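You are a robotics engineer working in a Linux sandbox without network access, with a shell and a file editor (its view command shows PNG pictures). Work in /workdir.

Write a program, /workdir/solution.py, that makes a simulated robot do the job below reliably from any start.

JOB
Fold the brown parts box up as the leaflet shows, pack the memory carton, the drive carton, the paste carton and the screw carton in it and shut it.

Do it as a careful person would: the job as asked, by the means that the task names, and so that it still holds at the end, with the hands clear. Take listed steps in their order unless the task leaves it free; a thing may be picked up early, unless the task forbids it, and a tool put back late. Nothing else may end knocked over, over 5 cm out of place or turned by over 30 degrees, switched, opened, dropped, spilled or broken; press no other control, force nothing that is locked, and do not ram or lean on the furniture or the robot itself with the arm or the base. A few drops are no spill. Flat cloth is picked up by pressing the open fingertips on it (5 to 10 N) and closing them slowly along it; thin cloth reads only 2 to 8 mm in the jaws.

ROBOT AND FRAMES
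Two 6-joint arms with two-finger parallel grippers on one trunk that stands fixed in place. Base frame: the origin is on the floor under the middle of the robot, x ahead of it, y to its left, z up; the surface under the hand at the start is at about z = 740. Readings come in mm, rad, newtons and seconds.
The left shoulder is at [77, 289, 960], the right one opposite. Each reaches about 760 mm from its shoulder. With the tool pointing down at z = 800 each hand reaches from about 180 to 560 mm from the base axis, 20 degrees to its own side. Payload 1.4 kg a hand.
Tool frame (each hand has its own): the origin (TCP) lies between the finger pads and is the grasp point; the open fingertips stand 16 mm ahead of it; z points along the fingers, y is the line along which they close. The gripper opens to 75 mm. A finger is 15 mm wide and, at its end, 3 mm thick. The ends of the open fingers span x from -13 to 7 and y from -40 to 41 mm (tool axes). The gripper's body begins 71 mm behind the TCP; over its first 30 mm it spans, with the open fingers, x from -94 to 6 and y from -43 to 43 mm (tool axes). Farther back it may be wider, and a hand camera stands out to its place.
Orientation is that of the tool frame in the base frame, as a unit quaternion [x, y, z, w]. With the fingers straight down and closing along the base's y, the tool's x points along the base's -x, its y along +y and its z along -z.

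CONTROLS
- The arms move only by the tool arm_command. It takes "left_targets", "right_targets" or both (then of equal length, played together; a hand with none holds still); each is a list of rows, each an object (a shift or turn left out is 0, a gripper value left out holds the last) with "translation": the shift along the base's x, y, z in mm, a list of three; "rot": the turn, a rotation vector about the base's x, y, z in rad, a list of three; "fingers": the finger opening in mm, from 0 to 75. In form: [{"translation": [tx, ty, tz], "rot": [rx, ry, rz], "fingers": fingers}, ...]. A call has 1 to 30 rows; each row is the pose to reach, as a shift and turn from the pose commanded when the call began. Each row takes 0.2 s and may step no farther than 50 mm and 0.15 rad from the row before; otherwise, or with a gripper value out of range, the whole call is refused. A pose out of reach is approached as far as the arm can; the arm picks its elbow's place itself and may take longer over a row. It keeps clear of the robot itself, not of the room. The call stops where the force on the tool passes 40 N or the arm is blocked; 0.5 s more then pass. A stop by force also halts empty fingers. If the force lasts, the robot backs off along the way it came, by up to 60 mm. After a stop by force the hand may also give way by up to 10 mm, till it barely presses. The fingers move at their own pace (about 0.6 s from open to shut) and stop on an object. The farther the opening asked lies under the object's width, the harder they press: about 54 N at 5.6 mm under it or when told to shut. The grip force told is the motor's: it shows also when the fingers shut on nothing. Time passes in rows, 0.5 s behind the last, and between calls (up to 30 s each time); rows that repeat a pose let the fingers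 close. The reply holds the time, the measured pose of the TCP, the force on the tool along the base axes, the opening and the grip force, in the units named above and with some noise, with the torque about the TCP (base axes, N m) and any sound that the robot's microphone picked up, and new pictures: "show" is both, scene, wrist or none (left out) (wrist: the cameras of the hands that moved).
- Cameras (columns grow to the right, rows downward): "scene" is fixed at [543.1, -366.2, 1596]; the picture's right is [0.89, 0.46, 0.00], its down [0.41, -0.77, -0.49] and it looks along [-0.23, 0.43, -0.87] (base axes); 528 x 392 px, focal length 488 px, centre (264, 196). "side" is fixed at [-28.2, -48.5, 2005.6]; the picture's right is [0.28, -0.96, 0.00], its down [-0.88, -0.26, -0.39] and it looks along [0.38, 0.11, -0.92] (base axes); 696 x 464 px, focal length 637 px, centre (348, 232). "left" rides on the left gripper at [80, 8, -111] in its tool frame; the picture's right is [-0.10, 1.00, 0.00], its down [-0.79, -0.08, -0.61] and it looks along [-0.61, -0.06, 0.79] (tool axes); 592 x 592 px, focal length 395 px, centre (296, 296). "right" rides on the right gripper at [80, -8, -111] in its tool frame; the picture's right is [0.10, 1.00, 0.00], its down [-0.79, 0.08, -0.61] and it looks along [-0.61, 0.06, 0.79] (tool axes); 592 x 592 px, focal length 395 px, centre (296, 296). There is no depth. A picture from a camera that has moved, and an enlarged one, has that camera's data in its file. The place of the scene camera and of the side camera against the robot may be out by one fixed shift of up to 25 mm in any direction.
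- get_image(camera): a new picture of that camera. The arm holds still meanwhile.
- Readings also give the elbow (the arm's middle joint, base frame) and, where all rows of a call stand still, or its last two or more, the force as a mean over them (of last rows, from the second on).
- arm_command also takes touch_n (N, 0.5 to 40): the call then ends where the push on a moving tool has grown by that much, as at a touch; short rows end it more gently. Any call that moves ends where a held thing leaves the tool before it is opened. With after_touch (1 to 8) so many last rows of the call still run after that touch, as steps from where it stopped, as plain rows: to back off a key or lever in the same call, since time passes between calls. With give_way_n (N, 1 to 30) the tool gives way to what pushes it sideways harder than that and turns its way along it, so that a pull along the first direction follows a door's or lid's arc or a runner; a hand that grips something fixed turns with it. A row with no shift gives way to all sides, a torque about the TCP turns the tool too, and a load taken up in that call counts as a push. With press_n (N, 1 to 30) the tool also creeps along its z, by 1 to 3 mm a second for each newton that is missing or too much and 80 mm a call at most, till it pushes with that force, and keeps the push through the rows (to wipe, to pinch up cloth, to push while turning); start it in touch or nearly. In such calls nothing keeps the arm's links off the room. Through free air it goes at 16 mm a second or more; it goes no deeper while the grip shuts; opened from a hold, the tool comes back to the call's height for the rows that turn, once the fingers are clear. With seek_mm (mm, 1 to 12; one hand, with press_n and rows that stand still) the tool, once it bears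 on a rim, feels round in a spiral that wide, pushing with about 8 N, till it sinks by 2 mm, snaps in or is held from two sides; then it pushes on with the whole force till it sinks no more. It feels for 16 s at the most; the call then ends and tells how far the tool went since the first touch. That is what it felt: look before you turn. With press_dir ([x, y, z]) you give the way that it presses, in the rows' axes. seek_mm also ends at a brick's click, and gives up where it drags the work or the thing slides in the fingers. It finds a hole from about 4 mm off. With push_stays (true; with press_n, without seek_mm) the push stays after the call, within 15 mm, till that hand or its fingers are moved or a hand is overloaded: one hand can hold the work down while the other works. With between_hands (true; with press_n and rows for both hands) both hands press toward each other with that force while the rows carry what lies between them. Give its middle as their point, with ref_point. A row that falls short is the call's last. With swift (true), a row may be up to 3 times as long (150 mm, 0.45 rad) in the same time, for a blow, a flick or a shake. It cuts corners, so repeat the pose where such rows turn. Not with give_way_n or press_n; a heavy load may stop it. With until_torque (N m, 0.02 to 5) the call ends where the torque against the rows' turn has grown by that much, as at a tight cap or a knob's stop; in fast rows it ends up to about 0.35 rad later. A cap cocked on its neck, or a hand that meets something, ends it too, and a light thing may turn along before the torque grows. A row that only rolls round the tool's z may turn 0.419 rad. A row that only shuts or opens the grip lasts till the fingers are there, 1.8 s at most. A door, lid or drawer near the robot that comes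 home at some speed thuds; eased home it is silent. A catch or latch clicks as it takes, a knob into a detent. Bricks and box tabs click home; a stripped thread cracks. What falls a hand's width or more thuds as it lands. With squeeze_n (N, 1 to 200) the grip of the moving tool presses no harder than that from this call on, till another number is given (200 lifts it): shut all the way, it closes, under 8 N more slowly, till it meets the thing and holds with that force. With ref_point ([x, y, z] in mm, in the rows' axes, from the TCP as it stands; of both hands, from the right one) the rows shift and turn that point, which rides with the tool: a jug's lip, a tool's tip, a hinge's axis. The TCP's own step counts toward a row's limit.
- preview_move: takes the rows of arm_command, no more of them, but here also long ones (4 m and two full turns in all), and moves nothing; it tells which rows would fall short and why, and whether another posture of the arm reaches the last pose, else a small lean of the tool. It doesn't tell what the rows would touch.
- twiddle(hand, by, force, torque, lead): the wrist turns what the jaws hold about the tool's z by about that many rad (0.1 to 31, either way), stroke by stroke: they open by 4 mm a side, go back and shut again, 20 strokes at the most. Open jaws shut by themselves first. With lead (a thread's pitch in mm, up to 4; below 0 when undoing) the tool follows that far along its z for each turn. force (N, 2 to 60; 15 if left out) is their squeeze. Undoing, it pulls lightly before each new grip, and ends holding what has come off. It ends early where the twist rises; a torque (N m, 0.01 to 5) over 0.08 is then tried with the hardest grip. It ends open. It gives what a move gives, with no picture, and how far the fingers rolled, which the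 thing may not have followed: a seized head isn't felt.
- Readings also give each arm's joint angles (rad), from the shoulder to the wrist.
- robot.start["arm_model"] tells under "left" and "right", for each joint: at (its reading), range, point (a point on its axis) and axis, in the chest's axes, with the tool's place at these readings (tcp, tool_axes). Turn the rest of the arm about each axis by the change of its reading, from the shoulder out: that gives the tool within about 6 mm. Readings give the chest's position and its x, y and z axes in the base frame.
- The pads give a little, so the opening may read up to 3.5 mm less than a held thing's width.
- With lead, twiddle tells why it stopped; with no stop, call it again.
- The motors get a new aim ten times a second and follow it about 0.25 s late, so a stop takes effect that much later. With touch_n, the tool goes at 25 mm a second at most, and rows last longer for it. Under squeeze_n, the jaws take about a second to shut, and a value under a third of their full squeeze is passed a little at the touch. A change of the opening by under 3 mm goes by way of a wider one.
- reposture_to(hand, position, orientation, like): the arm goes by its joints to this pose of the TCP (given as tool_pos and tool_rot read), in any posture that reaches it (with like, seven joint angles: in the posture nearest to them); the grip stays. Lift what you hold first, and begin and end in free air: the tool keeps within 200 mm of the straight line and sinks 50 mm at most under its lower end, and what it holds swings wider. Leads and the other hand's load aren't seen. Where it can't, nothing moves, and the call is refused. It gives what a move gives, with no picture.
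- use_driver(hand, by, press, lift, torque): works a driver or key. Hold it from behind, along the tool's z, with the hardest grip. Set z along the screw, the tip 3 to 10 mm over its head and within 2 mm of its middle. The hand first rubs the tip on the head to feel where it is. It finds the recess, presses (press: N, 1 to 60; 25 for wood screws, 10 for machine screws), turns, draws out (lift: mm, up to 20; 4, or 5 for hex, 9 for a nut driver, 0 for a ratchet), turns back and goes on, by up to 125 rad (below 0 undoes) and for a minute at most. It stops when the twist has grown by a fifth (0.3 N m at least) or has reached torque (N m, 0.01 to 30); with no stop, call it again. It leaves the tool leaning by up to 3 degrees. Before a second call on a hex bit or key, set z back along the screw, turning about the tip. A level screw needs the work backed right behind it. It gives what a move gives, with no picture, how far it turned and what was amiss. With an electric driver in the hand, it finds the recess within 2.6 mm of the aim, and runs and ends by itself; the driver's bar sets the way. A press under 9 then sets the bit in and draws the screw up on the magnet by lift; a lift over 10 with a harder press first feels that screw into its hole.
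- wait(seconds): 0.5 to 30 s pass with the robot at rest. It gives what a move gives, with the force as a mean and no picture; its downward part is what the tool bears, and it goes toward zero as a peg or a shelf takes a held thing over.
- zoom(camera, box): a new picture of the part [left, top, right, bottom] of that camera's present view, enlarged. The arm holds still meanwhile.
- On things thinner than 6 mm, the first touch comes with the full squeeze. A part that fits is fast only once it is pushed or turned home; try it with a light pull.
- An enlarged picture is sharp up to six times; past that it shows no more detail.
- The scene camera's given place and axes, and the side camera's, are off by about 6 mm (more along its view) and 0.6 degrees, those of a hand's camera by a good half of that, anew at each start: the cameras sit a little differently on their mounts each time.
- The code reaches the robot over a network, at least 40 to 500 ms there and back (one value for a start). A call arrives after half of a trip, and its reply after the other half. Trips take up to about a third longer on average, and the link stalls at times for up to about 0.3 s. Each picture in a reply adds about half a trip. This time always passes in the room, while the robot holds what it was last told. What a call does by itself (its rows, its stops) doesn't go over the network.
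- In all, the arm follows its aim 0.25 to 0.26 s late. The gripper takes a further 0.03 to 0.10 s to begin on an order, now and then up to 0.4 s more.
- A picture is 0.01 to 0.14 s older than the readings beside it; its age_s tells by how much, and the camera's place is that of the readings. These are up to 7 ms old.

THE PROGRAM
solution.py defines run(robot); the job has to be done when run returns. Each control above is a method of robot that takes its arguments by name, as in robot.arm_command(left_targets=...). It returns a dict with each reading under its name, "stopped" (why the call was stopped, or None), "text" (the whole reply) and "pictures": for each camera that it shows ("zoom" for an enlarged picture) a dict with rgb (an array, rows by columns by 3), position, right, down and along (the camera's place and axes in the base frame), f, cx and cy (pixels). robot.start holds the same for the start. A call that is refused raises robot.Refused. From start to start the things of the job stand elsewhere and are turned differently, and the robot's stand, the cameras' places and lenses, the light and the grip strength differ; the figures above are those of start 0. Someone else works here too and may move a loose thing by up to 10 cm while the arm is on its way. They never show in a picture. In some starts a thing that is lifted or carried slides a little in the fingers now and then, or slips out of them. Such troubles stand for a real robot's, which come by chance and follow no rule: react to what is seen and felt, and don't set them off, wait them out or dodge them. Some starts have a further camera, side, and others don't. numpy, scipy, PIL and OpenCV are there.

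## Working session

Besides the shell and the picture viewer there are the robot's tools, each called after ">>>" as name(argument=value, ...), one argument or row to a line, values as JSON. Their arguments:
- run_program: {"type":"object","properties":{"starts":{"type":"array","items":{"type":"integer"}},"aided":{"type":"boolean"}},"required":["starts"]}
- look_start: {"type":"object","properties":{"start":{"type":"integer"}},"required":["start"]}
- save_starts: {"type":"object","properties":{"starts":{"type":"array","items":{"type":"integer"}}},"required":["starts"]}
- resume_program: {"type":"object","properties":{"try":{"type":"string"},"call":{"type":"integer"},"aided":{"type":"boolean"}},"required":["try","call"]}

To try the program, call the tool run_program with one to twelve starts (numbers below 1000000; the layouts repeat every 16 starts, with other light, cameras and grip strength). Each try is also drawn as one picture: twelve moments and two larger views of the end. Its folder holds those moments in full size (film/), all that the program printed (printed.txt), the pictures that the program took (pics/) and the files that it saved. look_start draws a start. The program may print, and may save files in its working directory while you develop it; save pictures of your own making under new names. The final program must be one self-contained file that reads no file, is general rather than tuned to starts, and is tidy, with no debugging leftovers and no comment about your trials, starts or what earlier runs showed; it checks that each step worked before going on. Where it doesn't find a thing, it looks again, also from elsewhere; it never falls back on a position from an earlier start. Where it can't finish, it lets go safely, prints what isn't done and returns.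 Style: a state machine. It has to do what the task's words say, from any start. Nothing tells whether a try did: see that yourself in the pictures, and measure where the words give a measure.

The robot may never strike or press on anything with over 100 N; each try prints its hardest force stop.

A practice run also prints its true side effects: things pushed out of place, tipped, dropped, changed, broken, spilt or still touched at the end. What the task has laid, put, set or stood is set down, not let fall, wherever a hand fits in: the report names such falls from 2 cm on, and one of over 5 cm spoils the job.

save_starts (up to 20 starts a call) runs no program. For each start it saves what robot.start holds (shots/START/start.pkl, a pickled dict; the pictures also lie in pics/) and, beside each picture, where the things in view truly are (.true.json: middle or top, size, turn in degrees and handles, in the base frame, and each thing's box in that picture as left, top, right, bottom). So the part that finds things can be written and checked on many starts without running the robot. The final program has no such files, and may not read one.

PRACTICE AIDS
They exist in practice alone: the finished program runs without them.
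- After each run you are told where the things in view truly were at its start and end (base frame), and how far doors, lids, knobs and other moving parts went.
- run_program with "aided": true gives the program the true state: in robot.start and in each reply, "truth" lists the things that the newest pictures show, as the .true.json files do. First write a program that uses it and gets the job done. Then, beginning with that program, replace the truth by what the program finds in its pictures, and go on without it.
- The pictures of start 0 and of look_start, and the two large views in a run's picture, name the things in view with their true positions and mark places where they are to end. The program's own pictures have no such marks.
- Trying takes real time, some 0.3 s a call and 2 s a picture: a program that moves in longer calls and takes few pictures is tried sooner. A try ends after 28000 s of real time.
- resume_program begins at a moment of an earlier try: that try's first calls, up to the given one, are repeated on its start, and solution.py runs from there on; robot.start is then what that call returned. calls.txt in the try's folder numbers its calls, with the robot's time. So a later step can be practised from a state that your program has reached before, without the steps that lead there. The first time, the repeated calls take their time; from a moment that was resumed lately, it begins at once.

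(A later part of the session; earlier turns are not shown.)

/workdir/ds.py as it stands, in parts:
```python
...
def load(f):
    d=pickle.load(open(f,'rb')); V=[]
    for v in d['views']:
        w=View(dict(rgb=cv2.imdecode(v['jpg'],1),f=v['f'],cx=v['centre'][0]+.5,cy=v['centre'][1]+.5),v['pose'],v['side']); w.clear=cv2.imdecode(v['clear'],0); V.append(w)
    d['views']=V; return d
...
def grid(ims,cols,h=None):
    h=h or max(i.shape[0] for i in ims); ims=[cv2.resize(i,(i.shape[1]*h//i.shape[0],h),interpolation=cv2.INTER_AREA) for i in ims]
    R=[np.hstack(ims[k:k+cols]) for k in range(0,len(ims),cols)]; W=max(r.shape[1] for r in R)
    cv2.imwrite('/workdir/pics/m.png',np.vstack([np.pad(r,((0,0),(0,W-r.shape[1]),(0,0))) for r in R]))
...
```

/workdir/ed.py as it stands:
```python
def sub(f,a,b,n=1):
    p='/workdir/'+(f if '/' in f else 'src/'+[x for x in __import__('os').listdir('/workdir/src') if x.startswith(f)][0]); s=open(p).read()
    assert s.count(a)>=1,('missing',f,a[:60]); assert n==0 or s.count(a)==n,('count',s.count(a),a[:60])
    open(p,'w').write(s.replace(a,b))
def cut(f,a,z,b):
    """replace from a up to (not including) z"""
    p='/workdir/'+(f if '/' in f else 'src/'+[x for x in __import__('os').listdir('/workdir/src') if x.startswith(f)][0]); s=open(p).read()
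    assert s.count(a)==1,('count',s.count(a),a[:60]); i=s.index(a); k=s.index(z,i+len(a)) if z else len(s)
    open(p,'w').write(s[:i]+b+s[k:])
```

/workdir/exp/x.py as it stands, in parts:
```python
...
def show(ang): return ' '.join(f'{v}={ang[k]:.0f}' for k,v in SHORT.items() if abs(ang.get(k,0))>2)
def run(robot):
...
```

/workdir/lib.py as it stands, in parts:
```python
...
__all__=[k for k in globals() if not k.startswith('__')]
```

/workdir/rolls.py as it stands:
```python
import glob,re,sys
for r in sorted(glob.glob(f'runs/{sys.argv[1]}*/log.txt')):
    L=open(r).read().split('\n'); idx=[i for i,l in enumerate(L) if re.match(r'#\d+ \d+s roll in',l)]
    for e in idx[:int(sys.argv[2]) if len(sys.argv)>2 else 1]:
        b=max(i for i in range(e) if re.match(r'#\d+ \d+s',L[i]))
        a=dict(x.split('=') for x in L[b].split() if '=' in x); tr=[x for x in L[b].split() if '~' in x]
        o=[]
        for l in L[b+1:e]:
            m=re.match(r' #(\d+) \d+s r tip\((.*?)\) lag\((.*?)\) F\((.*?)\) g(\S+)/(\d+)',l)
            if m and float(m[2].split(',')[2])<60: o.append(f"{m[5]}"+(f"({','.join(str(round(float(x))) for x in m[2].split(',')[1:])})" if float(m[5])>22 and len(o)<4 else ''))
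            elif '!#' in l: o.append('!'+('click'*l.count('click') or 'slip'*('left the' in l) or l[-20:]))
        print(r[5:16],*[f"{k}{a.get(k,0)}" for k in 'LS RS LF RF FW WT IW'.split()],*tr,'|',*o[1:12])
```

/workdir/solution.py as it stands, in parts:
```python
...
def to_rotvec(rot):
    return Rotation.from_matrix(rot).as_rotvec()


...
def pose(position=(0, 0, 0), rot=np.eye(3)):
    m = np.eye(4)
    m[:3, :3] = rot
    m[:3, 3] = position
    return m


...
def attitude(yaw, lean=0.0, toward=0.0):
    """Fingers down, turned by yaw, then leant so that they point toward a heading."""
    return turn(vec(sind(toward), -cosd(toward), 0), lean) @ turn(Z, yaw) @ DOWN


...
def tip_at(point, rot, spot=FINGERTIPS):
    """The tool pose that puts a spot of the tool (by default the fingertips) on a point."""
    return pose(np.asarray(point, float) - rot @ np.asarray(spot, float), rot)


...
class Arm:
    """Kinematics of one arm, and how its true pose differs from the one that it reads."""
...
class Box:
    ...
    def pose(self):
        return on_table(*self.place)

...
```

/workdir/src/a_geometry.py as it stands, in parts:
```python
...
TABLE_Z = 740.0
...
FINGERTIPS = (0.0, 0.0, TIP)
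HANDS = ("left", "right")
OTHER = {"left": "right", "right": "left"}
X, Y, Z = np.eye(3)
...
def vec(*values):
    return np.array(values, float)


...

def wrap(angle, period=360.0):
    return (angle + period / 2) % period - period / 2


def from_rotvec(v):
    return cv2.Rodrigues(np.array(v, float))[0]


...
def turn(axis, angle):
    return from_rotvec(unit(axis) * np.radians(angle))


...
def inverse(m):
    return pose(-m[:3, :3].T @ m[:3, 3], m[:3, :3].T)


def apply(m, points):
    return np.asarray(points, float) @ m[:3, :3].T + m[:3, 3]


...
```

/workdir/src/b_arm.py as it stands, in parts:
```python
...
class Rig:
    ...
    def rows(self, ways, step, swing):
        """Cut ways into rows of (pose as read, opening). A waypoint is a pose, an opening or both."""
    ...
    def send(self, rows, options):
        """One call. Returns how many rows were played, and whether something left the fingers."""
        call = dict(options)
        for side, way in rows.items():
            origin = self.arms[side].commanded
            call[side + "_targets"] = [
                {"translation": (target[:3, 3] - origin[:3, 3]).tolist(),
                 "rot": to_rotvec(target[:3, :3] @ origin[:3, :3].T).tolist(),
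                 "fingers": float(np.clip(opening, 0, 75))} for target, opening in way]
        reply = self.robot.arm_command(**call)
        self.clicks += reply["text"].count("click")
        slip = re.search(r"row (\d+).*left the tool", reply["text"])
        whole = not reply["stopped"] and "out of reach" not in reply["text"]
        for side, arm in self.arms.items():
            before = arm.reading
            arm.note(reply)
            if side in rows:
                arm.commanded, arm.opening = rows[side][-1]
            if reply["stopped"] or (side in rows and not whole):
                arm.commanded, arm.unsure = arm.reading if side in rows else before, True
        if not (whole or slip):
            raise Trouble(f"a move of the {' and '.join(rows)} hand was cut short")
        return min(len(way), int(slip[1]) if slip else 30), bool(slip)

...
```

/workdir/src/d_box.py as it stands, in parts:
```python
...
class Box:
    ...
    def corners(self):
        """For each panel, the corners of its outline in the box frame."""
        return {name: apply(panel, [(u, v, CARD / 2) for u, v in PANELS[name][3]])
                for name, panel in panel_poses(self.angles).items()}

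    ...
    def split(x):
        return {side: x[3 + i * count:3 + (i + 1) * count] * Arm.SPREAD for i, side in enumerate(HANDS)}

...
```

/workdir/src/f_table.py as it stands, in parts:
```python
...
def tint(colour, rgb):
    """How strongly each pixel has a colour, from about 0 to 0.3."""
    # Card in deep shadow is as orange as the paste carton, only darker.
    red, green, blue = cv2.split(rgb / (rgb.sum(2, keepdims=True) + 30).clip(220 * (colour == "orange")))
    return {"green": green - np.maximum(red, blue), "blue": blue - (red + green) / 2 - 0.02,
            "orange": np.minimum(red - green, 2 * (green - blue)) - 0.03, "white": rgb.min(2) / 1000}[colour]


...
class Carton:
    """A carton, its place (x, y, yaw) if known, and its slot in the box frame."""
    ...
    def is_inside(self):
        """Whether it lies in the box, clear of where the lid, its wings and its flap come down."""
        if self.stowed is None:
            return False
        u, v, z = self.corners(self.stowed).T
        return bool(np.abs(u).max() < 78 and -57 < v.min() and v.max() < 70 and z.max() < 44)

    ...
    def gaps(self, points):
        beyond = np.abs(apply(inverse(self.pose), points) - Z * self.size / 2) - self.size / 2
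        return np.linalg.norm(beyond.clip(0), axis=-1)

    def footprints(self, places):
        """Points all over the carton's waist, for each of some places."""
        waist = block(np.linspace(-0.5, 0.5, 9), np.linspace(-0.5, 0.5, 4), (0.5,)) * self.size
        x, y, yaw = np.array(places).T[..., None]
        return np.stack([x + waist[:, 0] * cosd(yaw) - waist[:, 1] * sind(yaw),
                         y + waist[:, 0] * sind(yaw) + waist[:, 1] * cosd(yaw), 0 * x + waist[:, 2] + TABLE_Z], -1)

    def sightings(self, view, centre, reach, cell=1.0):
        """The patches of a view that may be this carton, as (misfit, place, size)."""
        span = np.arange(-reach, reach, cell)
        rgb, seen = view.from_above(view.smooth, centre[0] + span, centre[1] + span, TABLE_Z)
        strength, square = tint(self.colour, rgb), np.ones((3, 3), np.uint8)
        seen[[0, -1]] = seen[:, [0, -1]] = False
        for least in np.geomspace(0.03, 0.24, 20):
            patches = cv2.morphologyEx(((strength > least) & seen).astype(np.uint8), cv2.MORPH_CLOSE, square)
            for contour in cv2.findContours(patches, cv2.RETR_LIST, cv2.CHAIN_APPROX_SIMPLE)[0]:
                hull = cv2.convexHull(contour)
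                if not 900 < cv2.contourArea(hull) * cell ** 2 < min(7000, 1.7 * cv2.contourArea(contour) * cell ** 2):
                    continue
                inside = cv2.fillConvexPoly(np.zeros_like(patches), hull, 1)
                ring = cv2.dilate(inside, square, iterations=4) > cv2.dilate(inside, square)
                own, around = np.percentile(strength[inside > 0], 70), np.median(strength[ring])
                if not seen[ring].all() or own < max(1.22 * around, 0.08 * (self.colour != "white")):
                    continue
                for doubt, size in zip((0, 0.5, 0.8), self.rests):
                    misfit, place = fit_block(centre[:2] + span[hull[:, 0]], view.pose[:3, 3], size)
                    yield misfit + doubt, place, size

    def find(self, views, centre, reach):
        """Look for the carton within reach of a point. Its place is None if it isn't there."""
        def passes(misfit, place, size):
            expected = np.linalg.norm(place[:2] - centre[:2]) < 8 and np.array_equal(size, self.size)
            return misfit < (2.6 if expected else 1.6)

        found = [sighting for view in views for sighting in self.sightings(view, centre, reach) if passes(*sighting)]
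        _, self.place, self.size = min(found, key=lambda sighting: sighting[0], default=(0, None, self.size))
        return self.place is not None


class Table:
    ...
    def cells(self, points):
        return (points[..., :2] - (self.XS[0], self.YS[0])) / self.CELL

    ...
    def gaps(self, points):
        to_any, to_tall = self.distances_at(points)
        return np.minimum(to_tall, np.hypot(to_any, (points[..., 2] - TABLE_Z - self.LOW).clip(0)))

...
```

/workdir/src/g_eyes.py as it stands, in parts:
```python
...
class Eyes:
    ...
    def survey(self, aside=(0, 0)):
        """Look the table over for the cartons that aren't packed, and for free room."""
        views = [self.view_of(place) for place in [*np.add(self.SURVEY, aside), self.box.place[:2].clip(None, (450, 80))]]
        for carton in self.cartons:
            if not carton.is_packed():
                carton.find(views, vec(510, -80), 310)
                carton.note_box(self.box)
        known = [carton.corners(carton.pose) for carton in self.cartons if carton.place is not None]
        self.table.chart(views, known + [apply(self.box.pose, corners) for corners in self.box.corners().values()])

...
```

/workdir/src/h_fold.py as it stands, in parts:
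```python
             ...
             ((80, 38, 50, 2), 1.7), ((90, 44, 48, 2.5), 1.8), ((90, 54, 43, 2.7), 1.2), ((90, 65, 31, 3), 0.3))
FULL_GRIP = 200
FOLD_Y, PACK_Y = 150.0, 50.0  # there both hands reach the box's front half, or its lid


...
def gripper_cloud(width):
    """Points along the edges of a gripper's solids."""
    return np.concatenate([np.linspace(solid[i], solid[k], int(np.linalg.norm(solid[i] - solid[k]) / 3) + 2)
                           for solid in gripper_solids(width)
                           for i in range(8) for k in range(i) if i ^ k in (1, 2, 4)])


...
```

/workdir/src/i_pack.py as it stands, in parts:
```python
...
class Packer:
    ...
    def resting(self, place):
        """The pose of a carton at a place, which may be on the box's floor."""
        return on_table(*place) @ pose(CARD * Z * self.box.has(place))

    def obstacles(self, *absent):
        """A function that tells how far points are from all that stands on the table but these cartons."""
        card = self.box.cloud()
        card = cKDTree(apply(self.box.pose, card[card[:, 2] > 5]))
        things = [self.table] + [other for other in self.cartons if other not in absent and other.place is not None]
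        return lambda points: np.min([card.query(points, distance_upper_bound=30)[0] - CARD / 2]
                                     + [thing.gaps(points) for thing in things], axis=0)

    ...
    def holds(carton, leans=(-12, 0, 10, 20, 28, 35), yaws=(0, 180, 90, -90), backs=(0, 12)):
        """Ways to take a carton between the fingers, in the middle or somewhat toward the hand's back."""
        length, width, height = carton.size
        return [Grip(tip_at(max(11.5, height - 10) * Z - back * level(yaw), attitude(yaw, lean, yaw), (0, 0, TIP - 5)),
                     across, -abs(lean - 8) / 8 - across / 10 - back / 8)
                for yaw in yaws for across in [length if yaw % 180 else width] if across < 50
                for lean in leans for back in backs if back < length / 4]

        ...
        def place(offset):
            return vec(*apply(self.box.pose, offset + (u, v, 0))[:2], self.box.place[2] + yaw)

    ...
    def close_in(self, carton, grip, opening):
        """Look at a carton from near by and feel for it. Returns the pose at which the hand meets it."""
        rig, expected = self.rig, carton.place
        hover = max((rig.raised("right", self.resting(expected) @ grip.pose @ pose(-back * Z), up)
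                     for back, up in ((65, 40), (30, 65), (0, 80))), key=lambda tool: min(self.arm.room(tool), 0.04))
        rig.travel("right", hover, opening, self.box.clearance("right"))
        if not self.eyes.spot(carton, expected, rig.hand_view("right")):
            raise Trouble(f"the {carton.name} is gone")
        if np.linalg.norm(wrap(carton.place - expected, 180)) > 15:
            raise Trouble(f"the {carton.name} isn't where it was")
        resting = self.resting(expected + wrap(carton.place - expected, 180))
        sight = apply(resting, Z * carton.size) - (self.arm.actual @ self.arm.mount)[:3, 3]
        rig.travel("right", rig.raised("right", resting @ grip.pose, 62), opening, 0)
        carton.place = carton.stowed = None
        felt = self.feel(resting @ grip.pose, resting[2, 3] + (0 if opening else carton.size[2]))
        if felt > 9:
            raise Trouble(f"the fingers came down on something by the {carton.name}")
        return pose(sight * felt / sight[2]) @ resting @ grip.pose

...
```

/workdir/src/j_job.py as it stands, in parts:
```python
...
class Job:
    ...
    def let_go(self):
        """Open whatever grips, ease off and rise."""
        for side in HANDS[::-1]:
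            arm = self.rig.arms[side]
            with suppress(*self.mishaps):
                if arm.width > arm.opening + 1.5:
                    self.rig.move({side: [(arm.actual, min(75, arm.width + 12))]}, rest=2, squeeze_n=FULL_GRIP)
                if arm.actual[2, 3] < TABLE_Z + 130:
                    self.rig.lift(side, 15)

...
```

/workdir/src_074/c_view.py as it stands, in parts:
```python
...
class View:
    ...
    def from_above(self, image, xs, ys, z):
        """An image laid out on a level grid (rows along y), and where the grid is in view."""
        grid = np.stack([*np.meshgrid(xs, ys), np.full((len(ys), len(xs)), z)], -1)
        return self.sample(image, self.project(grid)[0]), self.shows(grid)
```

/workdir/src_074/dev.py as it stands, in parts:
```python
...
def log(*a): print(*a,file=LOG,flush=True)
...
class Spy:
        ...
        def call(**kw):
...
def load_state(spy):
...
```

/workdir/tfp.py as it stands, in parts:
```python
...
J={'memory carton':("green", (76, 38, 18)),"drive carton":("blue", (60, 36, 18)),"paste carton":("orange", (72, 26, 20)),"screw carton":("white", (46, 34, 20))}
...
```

```bash
cd /workdir && cat > stow.py <<'E'
import glob,re,sys,numpy as np
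# goal / seen / true of stowed cartons in the box frame
for r in sorted(glob.glob(f'runs/{sys.argv[1]}*/log.txt')):
    box=tb=None; o=[]; goal=None
    def rel(p,b):
        a=np.radians(b[2]); d=np.array(p[:2])-b[:2]; return '%.0f,%.0f,%.0f'%(d[0]*np.cos(a)+d[1]*np.sin(a),-d[0]*np.sin(a)+d[1]*np.cos(a),(p[2]-b[2]+45)%180-45)
    for l in open(r):
        m=re.match(r'#(\d+) (\d+)s (.*) -> \[(.*?)\] (.*)',l)
        if m: box=[float(x) for x in m[4].split()]; g=m[3]
        m=re.match(r' #\d+ T .*\((.*)\)',l)
        if m: t=[float(x) for x in m[1].split(',')]; tb=[t[0],t[1],t[3]]
        m=re.match(r' c#\d+ transfer (\w+) to \((.*?)\) (\S+) (\S+)',l)
        if m and box[1]<90: goal=(m[1],eval(m[2]),m[3]+m[4])
        m=re.match(r' c#\d+ (\w+) \((.*?)\).* true \((.*)\)',l)
        if m and goal and m[1]==goal[0] and abs(eval(m[3])[1]-box[1])<70 and abs(eval(m[3])[0]-box[0])<80:
            t=eval(m[3]); o.append(f"{m[1][0]}{goal[2]}[{rel(goal[1],box)}|{rel(eval(m[2]),box)}|{rel([t[0],t[1],t[3]],tb)}]"); goal=None
    print(r[14:17],*o)
E
python3 stow.py '07[45]'
```

```text
64/ my-2l20[28,24,-0|32,25,-0|29,25,0] dy88l20[-42,28,90|-42,29,92|-42,27,91] py-2l10[-28,-27,-0|-25,-26,-1|-27,-26,0] sy88l28[42,-27,90|43,-25,89|43,-27,89]
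65/ my-2l10[28,24,-0|28,28,-0|28,26,0] dy88l20[-42,26,90|-41,28,92|-42,26,90] py-2l10[-28,-27,-0|-29,-24,2|-28,-26,1] sy88l10[42,-27,90|45,-28,89|43,-28,89]
66/ my-3l20[28,24,-0|29,25,-0|26,26,0] dy87l20[-42,26,90|-41,30,91|-43,29,90] py-3l10[-28,-27,-0|-23,-26,1|-24,-25,0] sy87l20[42,-27,90|45,-28,90|44,-29,90]
67/ my-2l28[28,24,0|32,26,-1|28,26,0] dy88l35[-42,29,90|-39,28,90|-40,25,90] py-2l20[-28,-27,0|-25,-27,-1|-29,-27,0] sy88l20[41,-28,90|45,-26,90|44,-25,90]
70/ my-2l20[28,24,0|34,25,-1|30,26,0] dy88l20[-42,26,90|-39,27,90|-41,25,90] py-2l35[-28,-27,-0|-26,-25,2|-28,-24,1] sy88l20[42,-27,90|42,-26,89|41,-25,89]
73/ my-2l10[28,24,-0|25,24,-0|24,22,1] dy88l20[-42,28,90|-41,30,90|-42,28,90] py-2l0[-28,-27,-0|-26,-25,-0|-26,-26,0] sy88l10[42,-27,90|45,-28,89|42,-29,90]
78/ my-3l20[28,24,-0|33,25,-0|31,25,-1] dy87l20[-42,26,90|-39,28,90|-40,24,91] py-3l35[-28,-27,-0|-25,-27,0|-26,-25,1] sy88l20[42,-27,90|44,-28,89|45,-29,89]
84/ my-2l10[28,24,0|27,26,0|26,23,0] dy88l20[-43,22,90|-43,24,90|-43,22,90] py-2l10[-28,-29,0|-30,-26,0|-29,-28,0] sy88l10[42,-26,90|54,-21,6|42,-30,89]
85/
87/ my-2l20[28,24,0|30,24,0|26,24,0] dy88l28[-42,26,90|-40,27,90|-42,26,90] py-2l10[-27,-27,0|-28,-25,0|-28,-25,0] sy88l20[42,-27,90|45,-29,89|45,-28,89]
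88/ my0l10[28,24,-0|30,26,-0|28,25,-1] dy90l20[-42,22,90|-42,22,88|-42,22,89]
90/ my-2l10[28,24,0|28,26,-1|27,24,-1] dy88l20[-42,22,90|-42,23,89|-43,23,90]
91/ my-1l20[28,24,-0|30,25,-1|28,24,1] dy89l35[-42,22,90|-41,25,93|-42,23,91] py-1l10[-28,-29,-0|-24,-26,-1|-25,-28,0] sy89l20[42,-27,90|46,-28,87|45,-30,90]
92/ my-3l10[28,23,0|26,26,0|25,24,0] dy87l28[-42,28,90|-44,31,91|-45,29,91] py-3l0[-28,-27,-0|-28,-25,1|-28,-27,0] sy87l10[42,-27,90|43,-27,90|41,-27,91]
93/ my-3l10[28,24,0|27,25,0|25,21,0] dy87l20[-42,22,90|-40,22,90|-41,20,89]
95/ my-1l20[28,24,0|33,24,-1|30,23,1] dy89l20[-42,22,90|-39,24,90|-40,22,90] py-1l10[-28,-29,0|-25,-26,-2|-25,-29,-1] sy89l20[42,-27,90|44,-27,89|45,-27,90]
```

```bash
cd /workdir && cat lib.py | head -40; ls runs/075_start88/ | grep state | tr '\n' ' '; grep "^ c\|While" runs/075_start88/log.txt | sed -n '12,42p' | cut -c1-100
```

```text
import glob,pickle
for _f_ in sorted(glob.glob('/workdir/src/[a-z]_*.py'))+['/workdir/src/dev.py']: exec(compile(open(_f_).read().replace("open('log.txt','w')","__import__('sys').stdout"),_f_,'exec'))
def start(i): return pickle.load(open(f'/workdir/shots/{i}/start.pkl','rb'))
__all__=[k for k in globals() if not k.startswith('__')]
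state_111.pkl state_127.pkl state_165.pkl state_179.pkl state_193.pkl state_207.pkl state_225.pkl state_243.pkl state_259.pkl state_275.pkl state_291.pkl state_307.pkl state_329.pkl state_357.pkl state_368.pkl state_383.pkl state_397.pkl state_411.pkl state_429.pkl state_447.pkl state_46.pkl state_465.pkl state_482.pkl state_497.pkl state_511.pkl state_525.pkl state_543.pkl state_561.pkl state_579.pkl state_597.pkl state_625.pkl state_64.pkl state_643.pkl state_661.pkl state_679.pkl state_697.pkl state_715.pkl state_733.pkl state_84.pkl state_95.pkl  c#68 screw (520,-0,87)  true (519,-1,750,-93,0)
 c felt -3.3
 c#80 screw (321,-82,88)  true (320,-82,750,-92,0)
 c#521 memor (448,-126,90)  true (454,-122,749,-91,0)
 c#521 drive (376,-98,92)  true (380,-93,749,-90,0)
 c#521 paste (536,-141,108)  true (539,-138,750,107,0)
 c#521 screw (321,-85,88)  true (320,-82,750,-92,0)
 c#525 transfer memor to (422,77,0) y0 l10
 c#527 memor (452,-124,90)  true (454,-122,749,-91,0)
 c felt -3.1
 c#539 memor (424,79,0)  true (423,76,752,179,0)
 c#543 transfer drive to (353,75,90) y90 l20
 c#545 drive (378,-95,92)  true (380,-93,749,-90,0)
 c felt -2.1
 c#557 drive (353,75,88)  true (353,73,752,-91,0)
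 c#561 transfer paste to (463,-150,30) y30 l0
 c#563 paste (540,-139,108)  true (539,-138,750,107,0)
 c felt -3.5
 c#575 paste (467,-151,32)  true (468,-149,750,29,0)
 c#579 transfer paste to (451,-140,90) y90 l10
 c#581 paste (464,-151,32)  true (468,-149,750,29,0)
 c felt -3.7
 c#593 paste None  true (453,-143,750,88,0)
While trying to pack the paste carton: the paste carton isn't where it was put
 c#607 paste (454,-141,88)  true (453,-143,750,88,0)
 c#607 screw (321,-85,88)  true (320,-82,750,-92,0)
 c#607 transfer paste to (439,-130,0) y-0 l10
 c#609 paste (452,-143,88)  true (453,-143,750,88,0)
 c felt -2.9
 c#621 paste (439,-127,0)  true (440,-127,750,-1,0)
 c#625 transfer paste to (427,-110,0) y-0 l10
```

```bash
cd /workdir && cat >> lib.py <<'E'
def job_at(run,n):
    globals()['STATE']=base64.b64encode(open(glob.glob(f'/workdir/runs/{run.replace("_","_start")}/state_{n}.pkl')[0],'rb').read())
    return load_state(type('S',(),dict(Refused=Exception))())
__all__.append('job_at')
E
python3 - <<'E'
from lib import *
j=job_at('075_88',543); P=j.packer; c=j.cartons[1]; g=P.obstacles(c); grip=P.holds(c,(22,),(0,),(0,))[0]
for v in (22,26,28,32):
    p=vec(*apply(j.box.pose,(-42,v,0))[:2],j.box.place[2]+90)
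    F=apply(P.resting(p)@grip.pose,gripper_cloud(grip.across+7)); B=c.footprints([p])[0]
    for Q in (F,B):
        d=g(Q); k=d.argmin(); print(v,round(d[k],1),apply(inverse(j.box.pose),Q[k]),j.table.gaps(Q[k:k+1]))
print(show(j.box.angles))
im=np.dstack([(j.table.distances[...,k]>0)*np.uint8(200) for k in (0,1,1)]); 
for q in j.box.corners().values(): cv2.polylines(im,[j.table.cells(apply(j.box.pose,q)).astype(np.int32)],True,(0,0,255))
cv2.imwrite('pics/m.png',cv2.resize(np.ascontiguousarray(im.transpose(1,0,2)[::-1,::-1]),None,fx=2,fy=2,interpolation=0))
E
```

```text
22 2.9 [-77.9  87.1 104.4] [99.2]
22 14.6 [-36.  52.   9.] [107.6]
26 0.1 [-77.9  91.1 104.4] [99.2]
26 10.6 [-36.  56.   9.] [107.6]
28 0.2 [-77.9  93.1 104.4] [99.2]
28 8.7 [-36.  58.   9.] [107.6]
32 -0.1 [-77.9  97.1 104.4] [99.2]
32 4.8 [-36.  62.   9.] [107.6]Traceback (most recent call last):
  File "<stdin>", line 8, in <module>
NameError: name 'show' is not defined
```

```bash
cd /workdir && cat vc.py tfp.py tcar.py ds.py; python3 vc.py 075_84/581,075_88/593
```

```text
from ds import *
import sys
J={'memory carton':("green", (76, 38, 18)),"drive carton":("blue", (60, 36, 18)),"paste carton":("orange", (72, 26, 20)),"screw carton":("white", (46, 34, 20))}
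ims=[]
for a in sys.argv[1].split(','):
    r,n=a.split('/'); d=load(glob.glob(f'runs/{r[:3]}_start{r[4:]}*/d_{int(n):04d}_carton.pkl')[0]); c=Carton(d['name'],*J[d['name']],None); t=d['truth'][d['name']]; v=d['views'][0]
    c.find([v],d['centre'],d['reach']); im=cv2.resize(v.rgb[...,::-1],None,fx=2,fy=2)
    for p,col in((c.place,(0,255,0)),(vec(*t['centre'][:2],t['yaw']),(0,0,255))):
        if p is None: continue
        c.place=p; P=((v.project(c.corners(c.pose))[0]+.5)*2).astype(int)
        for i in range(8):
            for k in range(i):
                if i^k in(1,2,4): cv2.line(im,tuple(P[i].tolist()),tuple(P[k].tolist()),col,1,cv2.LINE_AA)
    m=P.mean(0).astype(int).clip(250,930); ims.append(im[m[1]-250:m[1]+250,m[0]-250:m[0]+250])
grid(ims,3,500)
from ds import *
import sys,re
J={'memory carton':("green", (76, 38, 18)),"drive carton":("blue", (60, 36, 18)),"paste carton":("orange", (72, 26, 20)),"screw carton":("white", (46, 34, 20))}
def go(r):
    o=[]; n=0; W=0
    for f in sorted(glob.glob(r+'/d_*_carton.pkl')+glob.glob(r+'/d_*_table.pkl')):
        d=load(f)
        if 'memory carton' not in d['truth']: continue
        for name in J:
            c=Carton(name,*J[name],None); t=d['truth'].get(name); must=name==d['name'] or 'table' in f
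            ok=c.find(d['views'],d['centre'],d['reach']); n+=1
            if not t: continue
            e=np.linalg.norm(c.place[:2]-t['centre'][:2]) if ok else 0
            if must and ok: W=max(W,c.misfit)
            if must and not ok or e>10 or ok and c.size[2]>21: o.append(f"{f.split('_')[-2]}{f.split('_')[-1][0]}:{name[0]} "+(f"e{e:.0f} m{c.misfit:.1f} h{c.size[2]:.0f}" if ok else 'NONE'))
    return f'{r[5:]} n{n} worst {W:.1f} '+' | '.join(o)
if __name__=='__main__':
    import multiprocessing as M; cv2.setNumThreads(1)
    for s in M.Pool(2).imap(go,sorted(glob.glob('runs/'+sys.argv[1]))): print(s)
from ds import *
import sys,re
J={'memory carton':("green", (76, 38, 18)),"drive carton":("blue", (60, 36, 18)),"paste carton":("orange", (72, 26, 20)),"screw carton":("white", (46, 34, 20))}
for r in sorted(glob.glob('runs/'+sys.argv[1])):
    o=[]
    for f in sorted(glob.glob(r+'/d_*_carton.pkl')):
        d=load(f); c=Carton(d['name'],*J[d['name']],None); t=d['truth'].get(d['name']); v=d['views'][0]
        if not t or t['centre'][2]>751: continue
        ok=c.find([v],d['centre'],d['reach']); ray=vec(*t['centre'])-v.pose[:3,3]; h=unit(ray[:2]); tilt=np.degrees(np.arctan2(np.linalg.norm(ray[:2]),-ray[2]))
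        e=(c.place[:2]-t['centre'][:2]) if ok else None
        if d['reach']<100 or not ok: o.append(f"{f[-14:-11]}{d['name'][0]} t{tilt:.0f} "+(f"{e@h:.0f},{np.cross(h,e):.0f}" if ok else 'NONE'))
    if o: print(r[5:],' | '.join(o))
from lib import *
__all__=None
def load(f):
    d=pickle.load(open(f,'rb')); V=[]
    for v in d['views']:
        w=View(dict(rgb=cv2.imdecode(v['jpg'],1),f=v['f'],cx=v['centre'][0]+.5,cy=v['centre'][1]+.5),v['pose'],v['side']); w.clear=cv2.imdecode(v['clear'],0); V.append(w)
    d['views']=V; return d
def draw(v,place,ang,scale=1):
    im=cv2.resize(v.rgb[...,::-1],None,fx=scale,fy=scale,interpolation=cv2.INTER_CUBIC).copy(); b=Box(); b.place=place; b.angles.update(ang)
    for c in b.corners().values(): cv2.polylines(im,[np.round(((v.project(apply(b.pose,c))[0]+.5)*scale-.5)*16).astype(np.int32)],True,(0,255,0),1,cv2.LINE_AA,4)
    return im
def grid(ims,cols,h=None):
    h=h or max(i.shape[0] for i in ims); ims=[cv2.resize(i,(i.shape[1]*h//i.shape[0],h),interpolation=cv2.INTER_AREA) for i in ims]
    R=[np.hstack(ims[k:k+cols]) for k in range(0,len(ims),cols)]; W=max(r.shape[1] for r in R)
    cv2.imwrite('/workdir/pics/m.png',np.vstack([np.pad(r,((0,0),(0,W-r.shape[1]),(0,0))) for r in R]))
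__all__=[k for k in globals() if not k.startswith('__')]
```

View /workdir/pics/m.png

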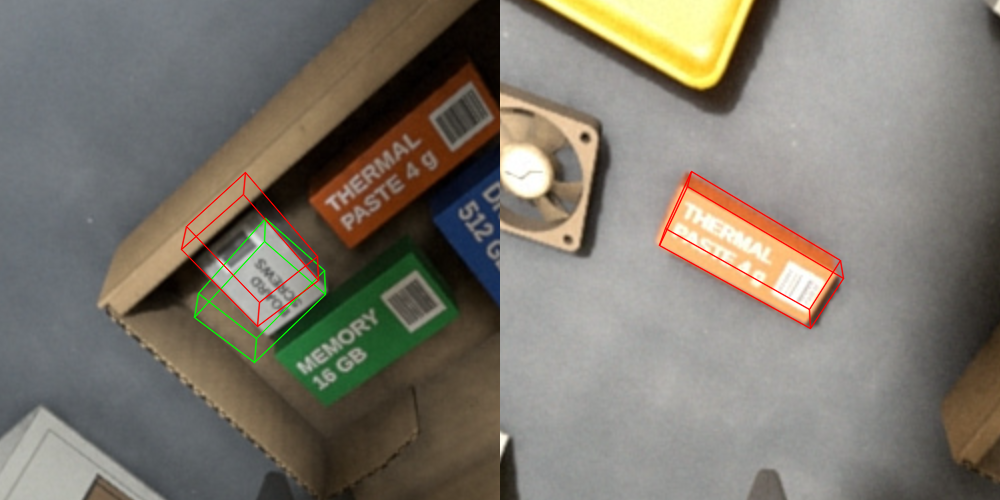

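```bash
cd /workdir && python3 - <<'E'
from ds import *
from tfp import J
ims=[]
for f in ('runs/075_start84/d_0581_carton.pkl','runs/075_start88/d_0593_carton.pkl'):
    d=load(f); c=Carton(d['name'],*J[d['name']],None); v=d['views'][0]; print(d['centre'])
    for s in sorted(c.sightings(v,d['centre'],130),key=lambda s:s[0])[:8]: print('  ',round(s[0],2),s[1],s[2])
    span=np.arange(-60,60,1.); rgb,_=v.from_above(v.smooth,d['centre'][0]+span,d['centre'][1]+span,TABLE_Z); t=tint(c.colour,rgb)
    ims+=[rgb[...,::-1].astype(np.uint8),cv2.applyColorMap((t*1000).clip(0,255).astype(np.uint8),cv2.COLORMAP_JET)]
print(rgb[60,45:75:3])
grid(ims,4,300)
E
```

```text
[435.5  27.5  87.6]
   1.5 [447.6  33.4   4.5] [46. 34. 20.]
   1.6 [438.4  27.   85.5] [46. 34. 20.]
   1.75 [438.4  27.2  85.5] [46. 34. 20.]
   1.86 [438.3  27.2  85.5] [46. 34. 20.]
   2.07 [441.2  28.    3. ] [46. 34. 20.]
   2.31 [439.   26.4  85.5] [46. 34. 20.]
   2.88 [430.5  16.9  84. ] [34. 20. 46.]
   2.9 [430.8  15.9  78. ] [34. 20. 46.]
[ 451. -140.   90.]
[[144.  137.9 135.4]
 [153.  135.4 129. ]
 [212.1 108.2  63.6]
 [229.8 116.7  56.5]
 [253.  191.1 125.9]
 [250.4 210.1 156.5]
 [250.9 249.  229.4]
 [249.4 220.9 182.4]
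 [247.2 195.5 136. ]
 [250.3 226.8 191.2]]
```

View /workdir/pics/m.png

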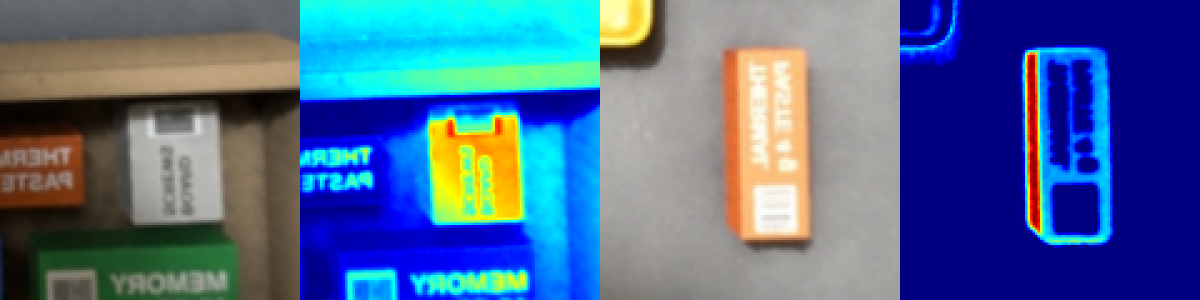

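```bash
cd /workdir && grep -B6 -A2 "robot's body" runs/075_start90/log.txt | cut -c1-170 | head -24; grep -l "robot's body" runs/*/log.txt; grep -B7 -A4 "force on the tool" runs/075_start92/log.txt | cut -c1-150 | head -20
```

```text
 c#632 transfer paste to (319,-70,30) y30 l28
 #633 1124s r tip(-103.6,-112.7,104.3) lag(-1,2,-0) F(1,-0,2) g44.3/0 dz0.0
 #634 T LS=89 LF=90 RF=90 FW=90 WT=80 IW=99 LID=20 FL=56 LW=97 (400,48,741,-2,0)
 c#634 paste (331,-59,0)  true (333,-62,750,0,0)
 #635 1125s r tip(-72.0,-115.4,69.5) lag(0,-1,0) F(-1,-1,1) g44.3/0 dz0.0
 #636 1126s r tip(-72.0,-113.4,44.2) lag(0,1,18) F(0,0,2) g44.3/0 dz0.2
   !#636 right hand out of reach, approached as far as the arm can: row 3 (row 3: the arm would meet the robot's body; short by 16.0 mm and 0.0 rad)
While trying to pack the paste carton: a move of the right hand was cut short
 #637 1128s r tip(-73.0,-113.6,56.4) lag(-1,-0,-3) F(1,-0,-3) g44.3/0 dz0.2
--
 c#652 transfer paste to (307,-60,0) y-0 l28
 #653 1150s r tip(-105.8,-117.0,103.6) lag(-3,-1,-1) F(1,3,-0) g44.3/0 dz-0.2
 #654 T LS=89 LF=90 RF=90 FW=90 WT=80 IW=99 LID=20 FL=56 LW=97 (400,48,741,-2,0)
 c#654 paste (332,-58,0)  true (333,-62,750,0,0)
 #655 1151s r tip(-72.9,-116.4,68.9) lag(-1,-3,-0) F(-3,-2,1) g44.3/0 dz-0.2
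 #656 1152s r tip(-72.3,-115.4,45.2) lag(-0,-2,18) F(-0,1,2) g44.3/0 dz-0.1
   !#656 right hand out of reach, approached as far as the arm can: row 2 (row 2: the arm would meet the robot's body; short by 4.0 mm and 0.0 rad)
While trying to pack the paste carton: a move of the right hand was cut short
 #657 1153s r tip(-71.2,-113.9,58.9) lag(1,2,-1) F(0,0,-4) g44.3/0 dz-0.1
runs/075_start90/log.txt
#189 304s loosen the right side -> [394.7 152.1   2. ] LS=10 RS=9 WT=8 q0.46 t2 WT~2 IW~5
 #190 310s r tip(30.1,-50.9,77.5) lag(0,-1,3) F(-5,-3,2) g0.0/39 dz0.0
 #191 T LS=11 RS=10 WT=2 IW=5 (394,151,741,2,0)
 #192 312s r tip(30.6,-50.6,11.7) lag(1,-0,3) F(-0,0,2) g0.0/39 dz0.0
 #193 314s r tip(25.3,-56.9,-4.7) lag(18,40,42) F(2,2,21) g0.0/39 dz0.0
 #194 320s l tip(-116.3,29.7,12.1) lag(-2,2,-1) F(-2,-0,2) g55.9/0 dz-6.0
 #195 321s l tip(-118.0,27.1,4.4) lag(-3,-5,8) F(-0,1,2) g55.9/0 dz-4.9
   !#195 stopped in row 4 (left hand): the force on the tool passed its limit at 42 N (the readings are from after the stop); the commanded pose is no
While trying to raise the left side: a move of the left hand was cut short
 #196 323s r tip(26.9,-49.6,16.6) lag(-1,-0,-2) F(3,1,-4) g0.0/39 dz0.0
 #197 324s l tip(-117.1,27.5,19.0) lag(1,0,-0) F(1,0,-2) g55.9/0 dz-5.0
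 #198 328s r tip(-84.8,-258.9,242.2) lag(1,0,-0) F(2,2,0) g0.0/39 dz0.0
```

```bash
cd /workdir && grep -A11 " drag " runs/075_start92/log.txt | cut -c1-100 | grep -v " T " | head -36
```

```text
 c#560 drag paste to (331,-100,70) y42 l12
 #561 1108s r tip(-84.2,-168.3,126.1) lag(0,1,1) F(0,0,1) g0.0/36 dz0.0
 c#562 paste (309,-108,72)  true (313,-112,750,71,0)
 #563 1110s r tip(-75.7,-158.2,84.4) lag(-1,0,1) F(-2,-1,1) g0.0/36 dz0.0
 #564 1111s r tip(-75.5,-159.3,42.9) lag(-1,-1,2) F(-1,1,2) g0.0/37 dz0.0
 #565 1113s r tip(-75.3,-159.1,18.5) lag(1,-0,4) F(0,0,14) g0.0/36 dz0.0
 #566 1114s r tip(-75.7,-158.6,23.5) lag(-1,-0,-2) F(-0,-1,-3) g0.0/36 dz0.0
 c felt -2.0
 #567 1116s r tip(-79.9,-158.3,18.5) lag(2,1,3) F(-4,-3,14) g0.0/36 dz0.0
 #568 1117s r tip(-75.6,-159.4,17.8) lag(-25,-12,2) F(-8,-3,16) g0.0/36 dz0.0
 #569 1120s r tip(-77.5,-159.0,71.8) lag(-2,1,-1) F(0,0,-2) g0.0/36 dz0.0
--
 c#575 drag paste to (331,-100,70) y42 l12
 #576 1129s r tip(-82.9,-166.1,125.8) lag(-2,1,1) F(-0,-0,1) g0.0/36 dz0.0
 c#577 paste (310,-108,70)  true (315,-111,750,71,0)
 #578 1131s r tip(-73.9,-157.4,82.4) lag(-0,0,-1) F(-1,-1,2) g0.0/36 dz0.0
 #579 1132s r tip(-74.2,-157.7,42.7) lag(-1,0,2) F(-0,-1,2) g0.0/36 dz0.0
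 #580 1134s r tip(-74.4,-158.0,18.2) lag(-0,0,4) F(-2,-1,15) g0.0/36 dz0.0
 #581 1136s r tip(-73.8,-157.4,24.6) lag(-0,0,-0) F(1,0,-3) g0.0/36 dz0.0
 c felt -2.4
 #582 1137s r tip(-78.1,-158.0,18.6) lag(2,1,3) F(-2,-2,10) g0.0/36 dz0.0
 #583 1138s r tip(-75.0,-158.5,17.9) lag(-25,-12,2) F(-9,-4,16) g0.0/36 dz0.0
 #584 1141s r tip(-75.1,-158.3,71.4) lag(-0,0,-1) F(5,3,-1) g0.0/36 dz0.0
--
 c#590 drag paste to (331,-100,70) y42 l12
 #591 1151s r tip(-81.5,-165.6,125.3) lag(-2,1,0) F(-1,-0,2) g0.0/36 dz0.0
 c#592 paste (311,-108,70)  true (315,-111,750,70,0)
 #593 1153s r tip(-73.7,-155.4,82.8) lag(-1,2,-0) F(-2,-3,0) g0.0/36 dz0.0
 #594 1154s r tip(-75.5,-156.5,41.8) lag(-3,1,1) F(-0,-1,2) g0.0/36 dz0.0
 #595 1156s r tip(-74.0,-156.7,18.5) lag(-0,1,4) F(-2,-2,15) g0.0/36 dz0.0
 #596 1157s r tip(-73.0,-156.7,24.2) lag(-0,1,-1) F(-0,1,-1) g0.0/36 dz0.0
 c felt -2.1
 #597 1158s r tip(-78.4,-157.0,18.4) lag(1,2,3) F(-3,-2,13) g0.0/36 dz0.0
 #598 1160s r tip(-74.6,-157.8,17.8) lag(-25,-11,2) F(-8,-4,15) g0.0/36 dz0.0
 #599 1162s r tip(-75.9,-157.4,71.1) lag(-1,0,-2) F(1,-0,-2) g0.0/36 dz0.0
--
```

```bash
cd /workdir && cp solution.py /tmp/sol_dev.py && cat src/a_*.py src/b_*.py src/c_*.py > solution.py && cat >> solution.py <<'E'
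def run(robot):
    arm=Arm('right',robot.start); o=arm.commanded
    def ok(t):
        up=pose((330,-150,900),t[:3,:3]); r=robot.preview_move(right_targets=[{"translation":(p[:3,3]-o[:3,3]).tolist(),"rot":to_rotvec(p[:3,:3]@o[:3,:3].T).tolist()} for p in (up,t)])
        return 'body' not in r['text'] and 'itself' not in r['text']
    for yaw,lean,z in ((0,0,745),(0,12,745),(0,28,745),(0,28,800),(0,45,760),(40,28,745),(90,20,745)):
        out=[]
        for y in (30,-60,-150,-240):
            lo,hi=230,400
            for _ in range(5):
                m=(lo+hi)/2
                if ok(tip_at((m,y,z),attitude(yaw,lean,yaw))): hi=m
                else: lo=m
            t=tip_at((hi,y,z),attitude(yaw,lean,yaw)); out.append(f"{hi:.0f}{np.round(apply(t,(95,0,-115))).astype(int)}")
        print(yaw,lean,z,*out)
E
```

```text
(no output)
```

>>> run_program(
  starts=[90],
  aided=true,
)

```text
start 90: the program ran to its end; ended at 18 s after 140 calls; force stops 0; side effects: none; picture: runs/076_start90/film.png
truly, at the start (base frame, mm): brown parts box middle [424.0, 255.0, 741.0], turned 21.0 degrees; memory carton middle [305.0, -34.0, 749.0], turned 63.0 degrees; brown parts box inside top [424.0, 257.0, 743.0], turned 21.0 degrees; drive carton middle [414.0, -43.0, 749.0], turned -150.0 degrees; paste carton middle [578.0, 6.0, 750.0], turned -7.0 degrees; screw carton middle [347.0, 51.0, 750.0], turned 163.0 degrees; brown parts box left side middle [320.0, 216.0, 741.0], turned to 0.0 degrees (shut 90.0, open 0.0); yellow tray middle [355.0, -180.0, 752.0], turned -90.0 degrees; brown parts box left back ear middle [286.0, 305.0, 741.0], turned to 0.0 degrees (shut 90.0, open 0.0); brown parts box left front ear middle [355.0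, 125.0, 741.0], turned to -0.0 degrees (shut 90.0, open 0.0); brown parts box back wall middle [390.0, 345.0, 741.0], turned to -0.0 degrees (shut 90.0, open 0.0); brown parts box front wall middle [459.0, 165.0, 741.0], turned to -0.0 degrees (shut 90.0, open 0.0); thumb screw middle [333.0, -290.0, 789.0], turned -90.0 degrees; brown parts box wall top middle [469.0, 139.0, 741.0], turned to -0.0 degrees (shut 90.0, open 0.0); cracked fan middle [465.0, -185.0, 747.0], turned -82.0 degrees; thumb screw middle [417.0, -290.0, 789.0], turned -90.0 degrees
truly, at the end (base frame, mm): brown parts box middle [424.0, 255.0, 741.0], turned 21.0 degrees; memory carton middle [305.0, -34.0, 749.0], turned 63.0 degrees; brown parts box inside top [424.0, 257.0, 743.0], turned 21.0 degrees; drive carton middle [414.0, -43.0, 749.0], turned -150.0 degrees; paste carton middle [578.0, 6.0, 750.0], turned -7.0 degrees; screw carton middle [347.0, 51.0, 750.0], turned 163.0 degrees; brown parts box left side middle [320.0, 216.0, 741.0], turned to 0.0 degrees (shut 90.0, open 0.0); yellow tray middle [355.0, -180.0, 752.0], turned -90.0 degrees; brown parts box left back ear middle [286.0, 305.0, 741.0], turned to 0.0 degrees (shut 90.0, open 0.0); brown parts box left front ear middle [355.0, 125.0, 741.0], turned to -0.0 degrees (shut 90.0, open 0.0); brown parts box back wall middle [390.0, 345.0, 741.0], turned to -0.0 degrees (shut 90.0, open 0.0); brown parts box front wall middle [459.0, 165.0, 741.0], turned to -0.0 degrees (shut 90.0, open 0.0); thumb screw middle [333.0, -290.0, 789.0], turned -90.0 degrees; brown parts box wall top middle [469.0, 139.0, 741.0], turned to -0.0 degrees (shut 90.0, open 0.0); cracked fan middle [465.0, -185.0, 747.0], turned -82.0 degrees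; thumb screw middle [417.0, -290.0, 789.0], turned -90.0 degrees
truly, parts that move: brown parts box left side turns from 90 (shut) to 0 (open) degrees: 0 at the start, 0 to 0 on the way, 0 at the end; brown parts box left back ear turns from 90 (shut) to 0 (open) degrees: 0 at the start, 0 to 0 on the way, 0 at the end; brown parts box left front ear turns from 90 (shut) to 0 (open) degrees: -0 at the start, -0 to -0 on the way, -0 at the end; brown parts box back wall turns from 90 (shut) to 0 (open) degrees: -0 at the start, -0 to -0 on the way, -0 at the end; brown parts box front wall turns from 90 (shut) to 0 (open) degrees: -0 at the start, -0 to -0 on the way, -0 at the end; brown parts box wall top turns from 90 (shut) to 0 (open) degrees: -0 at the start, -0 to -0 on the way, -0 at the end
0 0 745 235[140  30 876] 235[140 -60 876] 235[ 140 -150  876] 235[ 140 -240  876]
0 12 745 294[174  30 853] 294[174 -60 853] 299[ 179 -150  853] 294[ 174 -240  853]
0 28 745 320[175  30 816] 320[175 -60 816] 326[ 180 -150  816] 320[ 175 -240  816]
0 28 800 235[ 90  30 871] 235[ 90 -60 871] 235[  90 -150  871] 262[ 116 -240  871]
0 45 760 336[176  30 785] 336[176 -60 785] 336[ 176 -150  785] 336[ 176 -240  785]
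40 28 745 288[177 -63 816] 283[ 172 -153  816] 283[ 172 -243  816] 283[ 172 -333  816]
90 20 745 235[ 235 -104  836] 235[ 235 -194  836] 235[ 235 -284  836] 235[ 235 -374  836]
```

```bash
cd /workdir && python3 - <<'E'
from ed import *
# squeeze is reset with every change of the opening
sub('b','''        for side, way in rows.items():
            origin = self.arms[side].commanded
''','''        for side, way in rows.items():
            origin = self.arms[side].commanded
            if any(opening != self.arms[side].opening for _, opening in way):
                call.setdefault("squeeze_n", FULL_GRIP)
''')
sub('a','HANDS = ("left", "right")\n','FULL_GRIP = 200\nHANDS = ("left", "right")\n')
sub('h','FULL_GRIP = 200\n','')
import glob
for f in glob.glob('src/[hij]_*.py'):
    s=open(f).read(); open(f,'w').write(s.replace(', squeeze_n=FULL_GRIP',''))
# carton sighting
cut('f','''        def passes(misfit, place, size):''','''        return self.place is not None''','''        def doubt(sighting):
            misfit, place, size = sighting
            expected = np.linalg.norm(wrap(place - centre, (np.inf, np.inf, 180))) < 10 and np.array_equal(size, self.size)
            return misfit - expected

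        best = min((sighting for view in views for sighting in self.sightings(view, centre, reach)), key=doubt, default=None)
        _, self.place, self.size = best if best and doubt(best) < 1.6 else (0, None, self.size)
''')
sub('f','np.linalg.norm(wrap(place - centre, (np.inf, np.inf, 180))) < 10','np.linalg.norm(shift_between(centre, place)) < 10')
sub('a','''def from_rotvec(v):''','''def shift_between(place, other):
    """The change of x, y and yaw from one place to another, for a thing that looks the same turned by half a turn."""
    return vec(*(other - place)[:2], (other[2] - place[2] + 90) % 180 - 90)


def from_rotvec(v):''')
cut('a','def wrap(','def shift_between','')
sub('i','np.linalg.norm(wrap(carton.place - expected, 180)) > 15','np.linalg.norm(shift_between(expected, carton.place)) > 15')
sub('i','expected + wrap(carton.place - expected, 180)','expected + shift_between(expected, carton.place)')
sub('f','''                own, around = np.percentile(strength[inside > 0], 70), np.median(strength[ring])
                if not seen[ring].all() or own < max(1.22 * around, 0.08 * (self.colour != "white")):''','''                (own, purest), around = np.percentile(strength[inside > 0], (70, 88)), np.median(strength[ring])
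                if not seen[ring].all() or own < 1.22 * around or purest < 0.08 * (self.colour != "white"):''')
sub('f','np.abs(u).max() < 78','np.abs(u).max() < 76')
E
grep -n "wrap(" src/*.py exp/aid.py; cat ed.py; sed -i 's/W=max(W,c.misfit)/W=max(W,e)/; s/ m{c.misfit:.1f}//' tfp.py; OMP_NUM_THREADS=1 timeout 560 python3 tfp.py '075*'
```

```text
def sub(f,a,b,n=1):
    p='/workdir/'+(f if '/' in f else 'src/'+[x for x in __import__('os').listdir('/workdir/src') if x.startswith(f)][0]); s=open(p).read()
    assert s.count(a)>=1,('missing',f,a[:60]); assert n==0 or s.count(a)==n,('count',s.count(a),a[:60])
    open(p,'w').write(s.replace(a,b))
def cut(f,a,z,b):
    """replace from a up to (not including) z"""
    p='/workdir/'+(f if '/' in f else 'src/'+[x for x in __import__('os').listdir('/workdir/src') if x.startswith(f)][0]); s=open(p).read()
    assert s.count(a)==1,('count',s.count(a),a[:60]); i=s.index(a); k=s.index(z,i+len(a)) if z else len(s)
    open(p,'w').write(s[:i]+b+s[k:])multiprocessing.pool.RemoteTraceback: 
"""
Traceback (most recent call last):
  File "/workdir/tfp.py", line 11, in go
    ok=c.find(d['views'],d['centre'],d['reach']); n+=1
  File "/workdir/src/f_table.py", line 110, in find
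    best = min((sighting for view in views for sighting in self.sightings(view, centre, reach)), key=doubt, default=None)
  File "/workdir/src/f_table.py", line 107, in doubt
    expected = np.linalg.norm(shift_between(centre, place)) < 10 and np.array_equal(size, self.size)
                              ~~~~~~~~~~~~~^^^^^^^^^^^^^^^
  File "/workdir/src/a_geometry.py", line 53, in shift_between
    return vec(*(other - place)[:2], (other[2] - place[2] + 90) % 180 - 90)
                 ~~~~~~^~~~~~~
ValueError: operands could not be broadcast together with shapes (3,) (2,) 
"""

The above exception was the direct cause of the following exception:

Traceback (most recent call last):
  File "/workdir/tfp.py", line 19, in <module>
    for s in M.Pool(2).imap(go,sorted(glob.glob('runs/'+sys.argv[1]))): print(s)
             ~~~~~~~~~~~~~~^^^^^^^^^^^^^^^^^^^^^^^^^^^^^^^^^^^^^^^^^^^
ValueError: operands could not be broadcast together with shapes (3,) (2,) 
```

```bash
cd /workdir && python3 - <<'E'
from ed import *
sub('g','vec(510, -80), 310','vec(510, -80, 0), 310')
sub('./tfp.py',"d['centre'],d['reach']","np.r_[d['centre'],0][:3],d['reach']")
E
OMP_NUM_THREADS=1 timeout 570 python3 tfp.py '075*'
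```

```text
075_start84 n68 worst 9.8 0502c:d NONE
075_start85 n12 worst 6.7 
075_start87 n76 worst 8.2 0074c:p NONE
075_start88 n120 worst 7.1 0066c:s NONE
075_start90 n128 worst 8.5 
075_start91 n48 worst 7.3 
075_start92 n88 worst 6.0 
075_start93 n104 worst 7.8 
075_start95 n56 worst 4.8 
```

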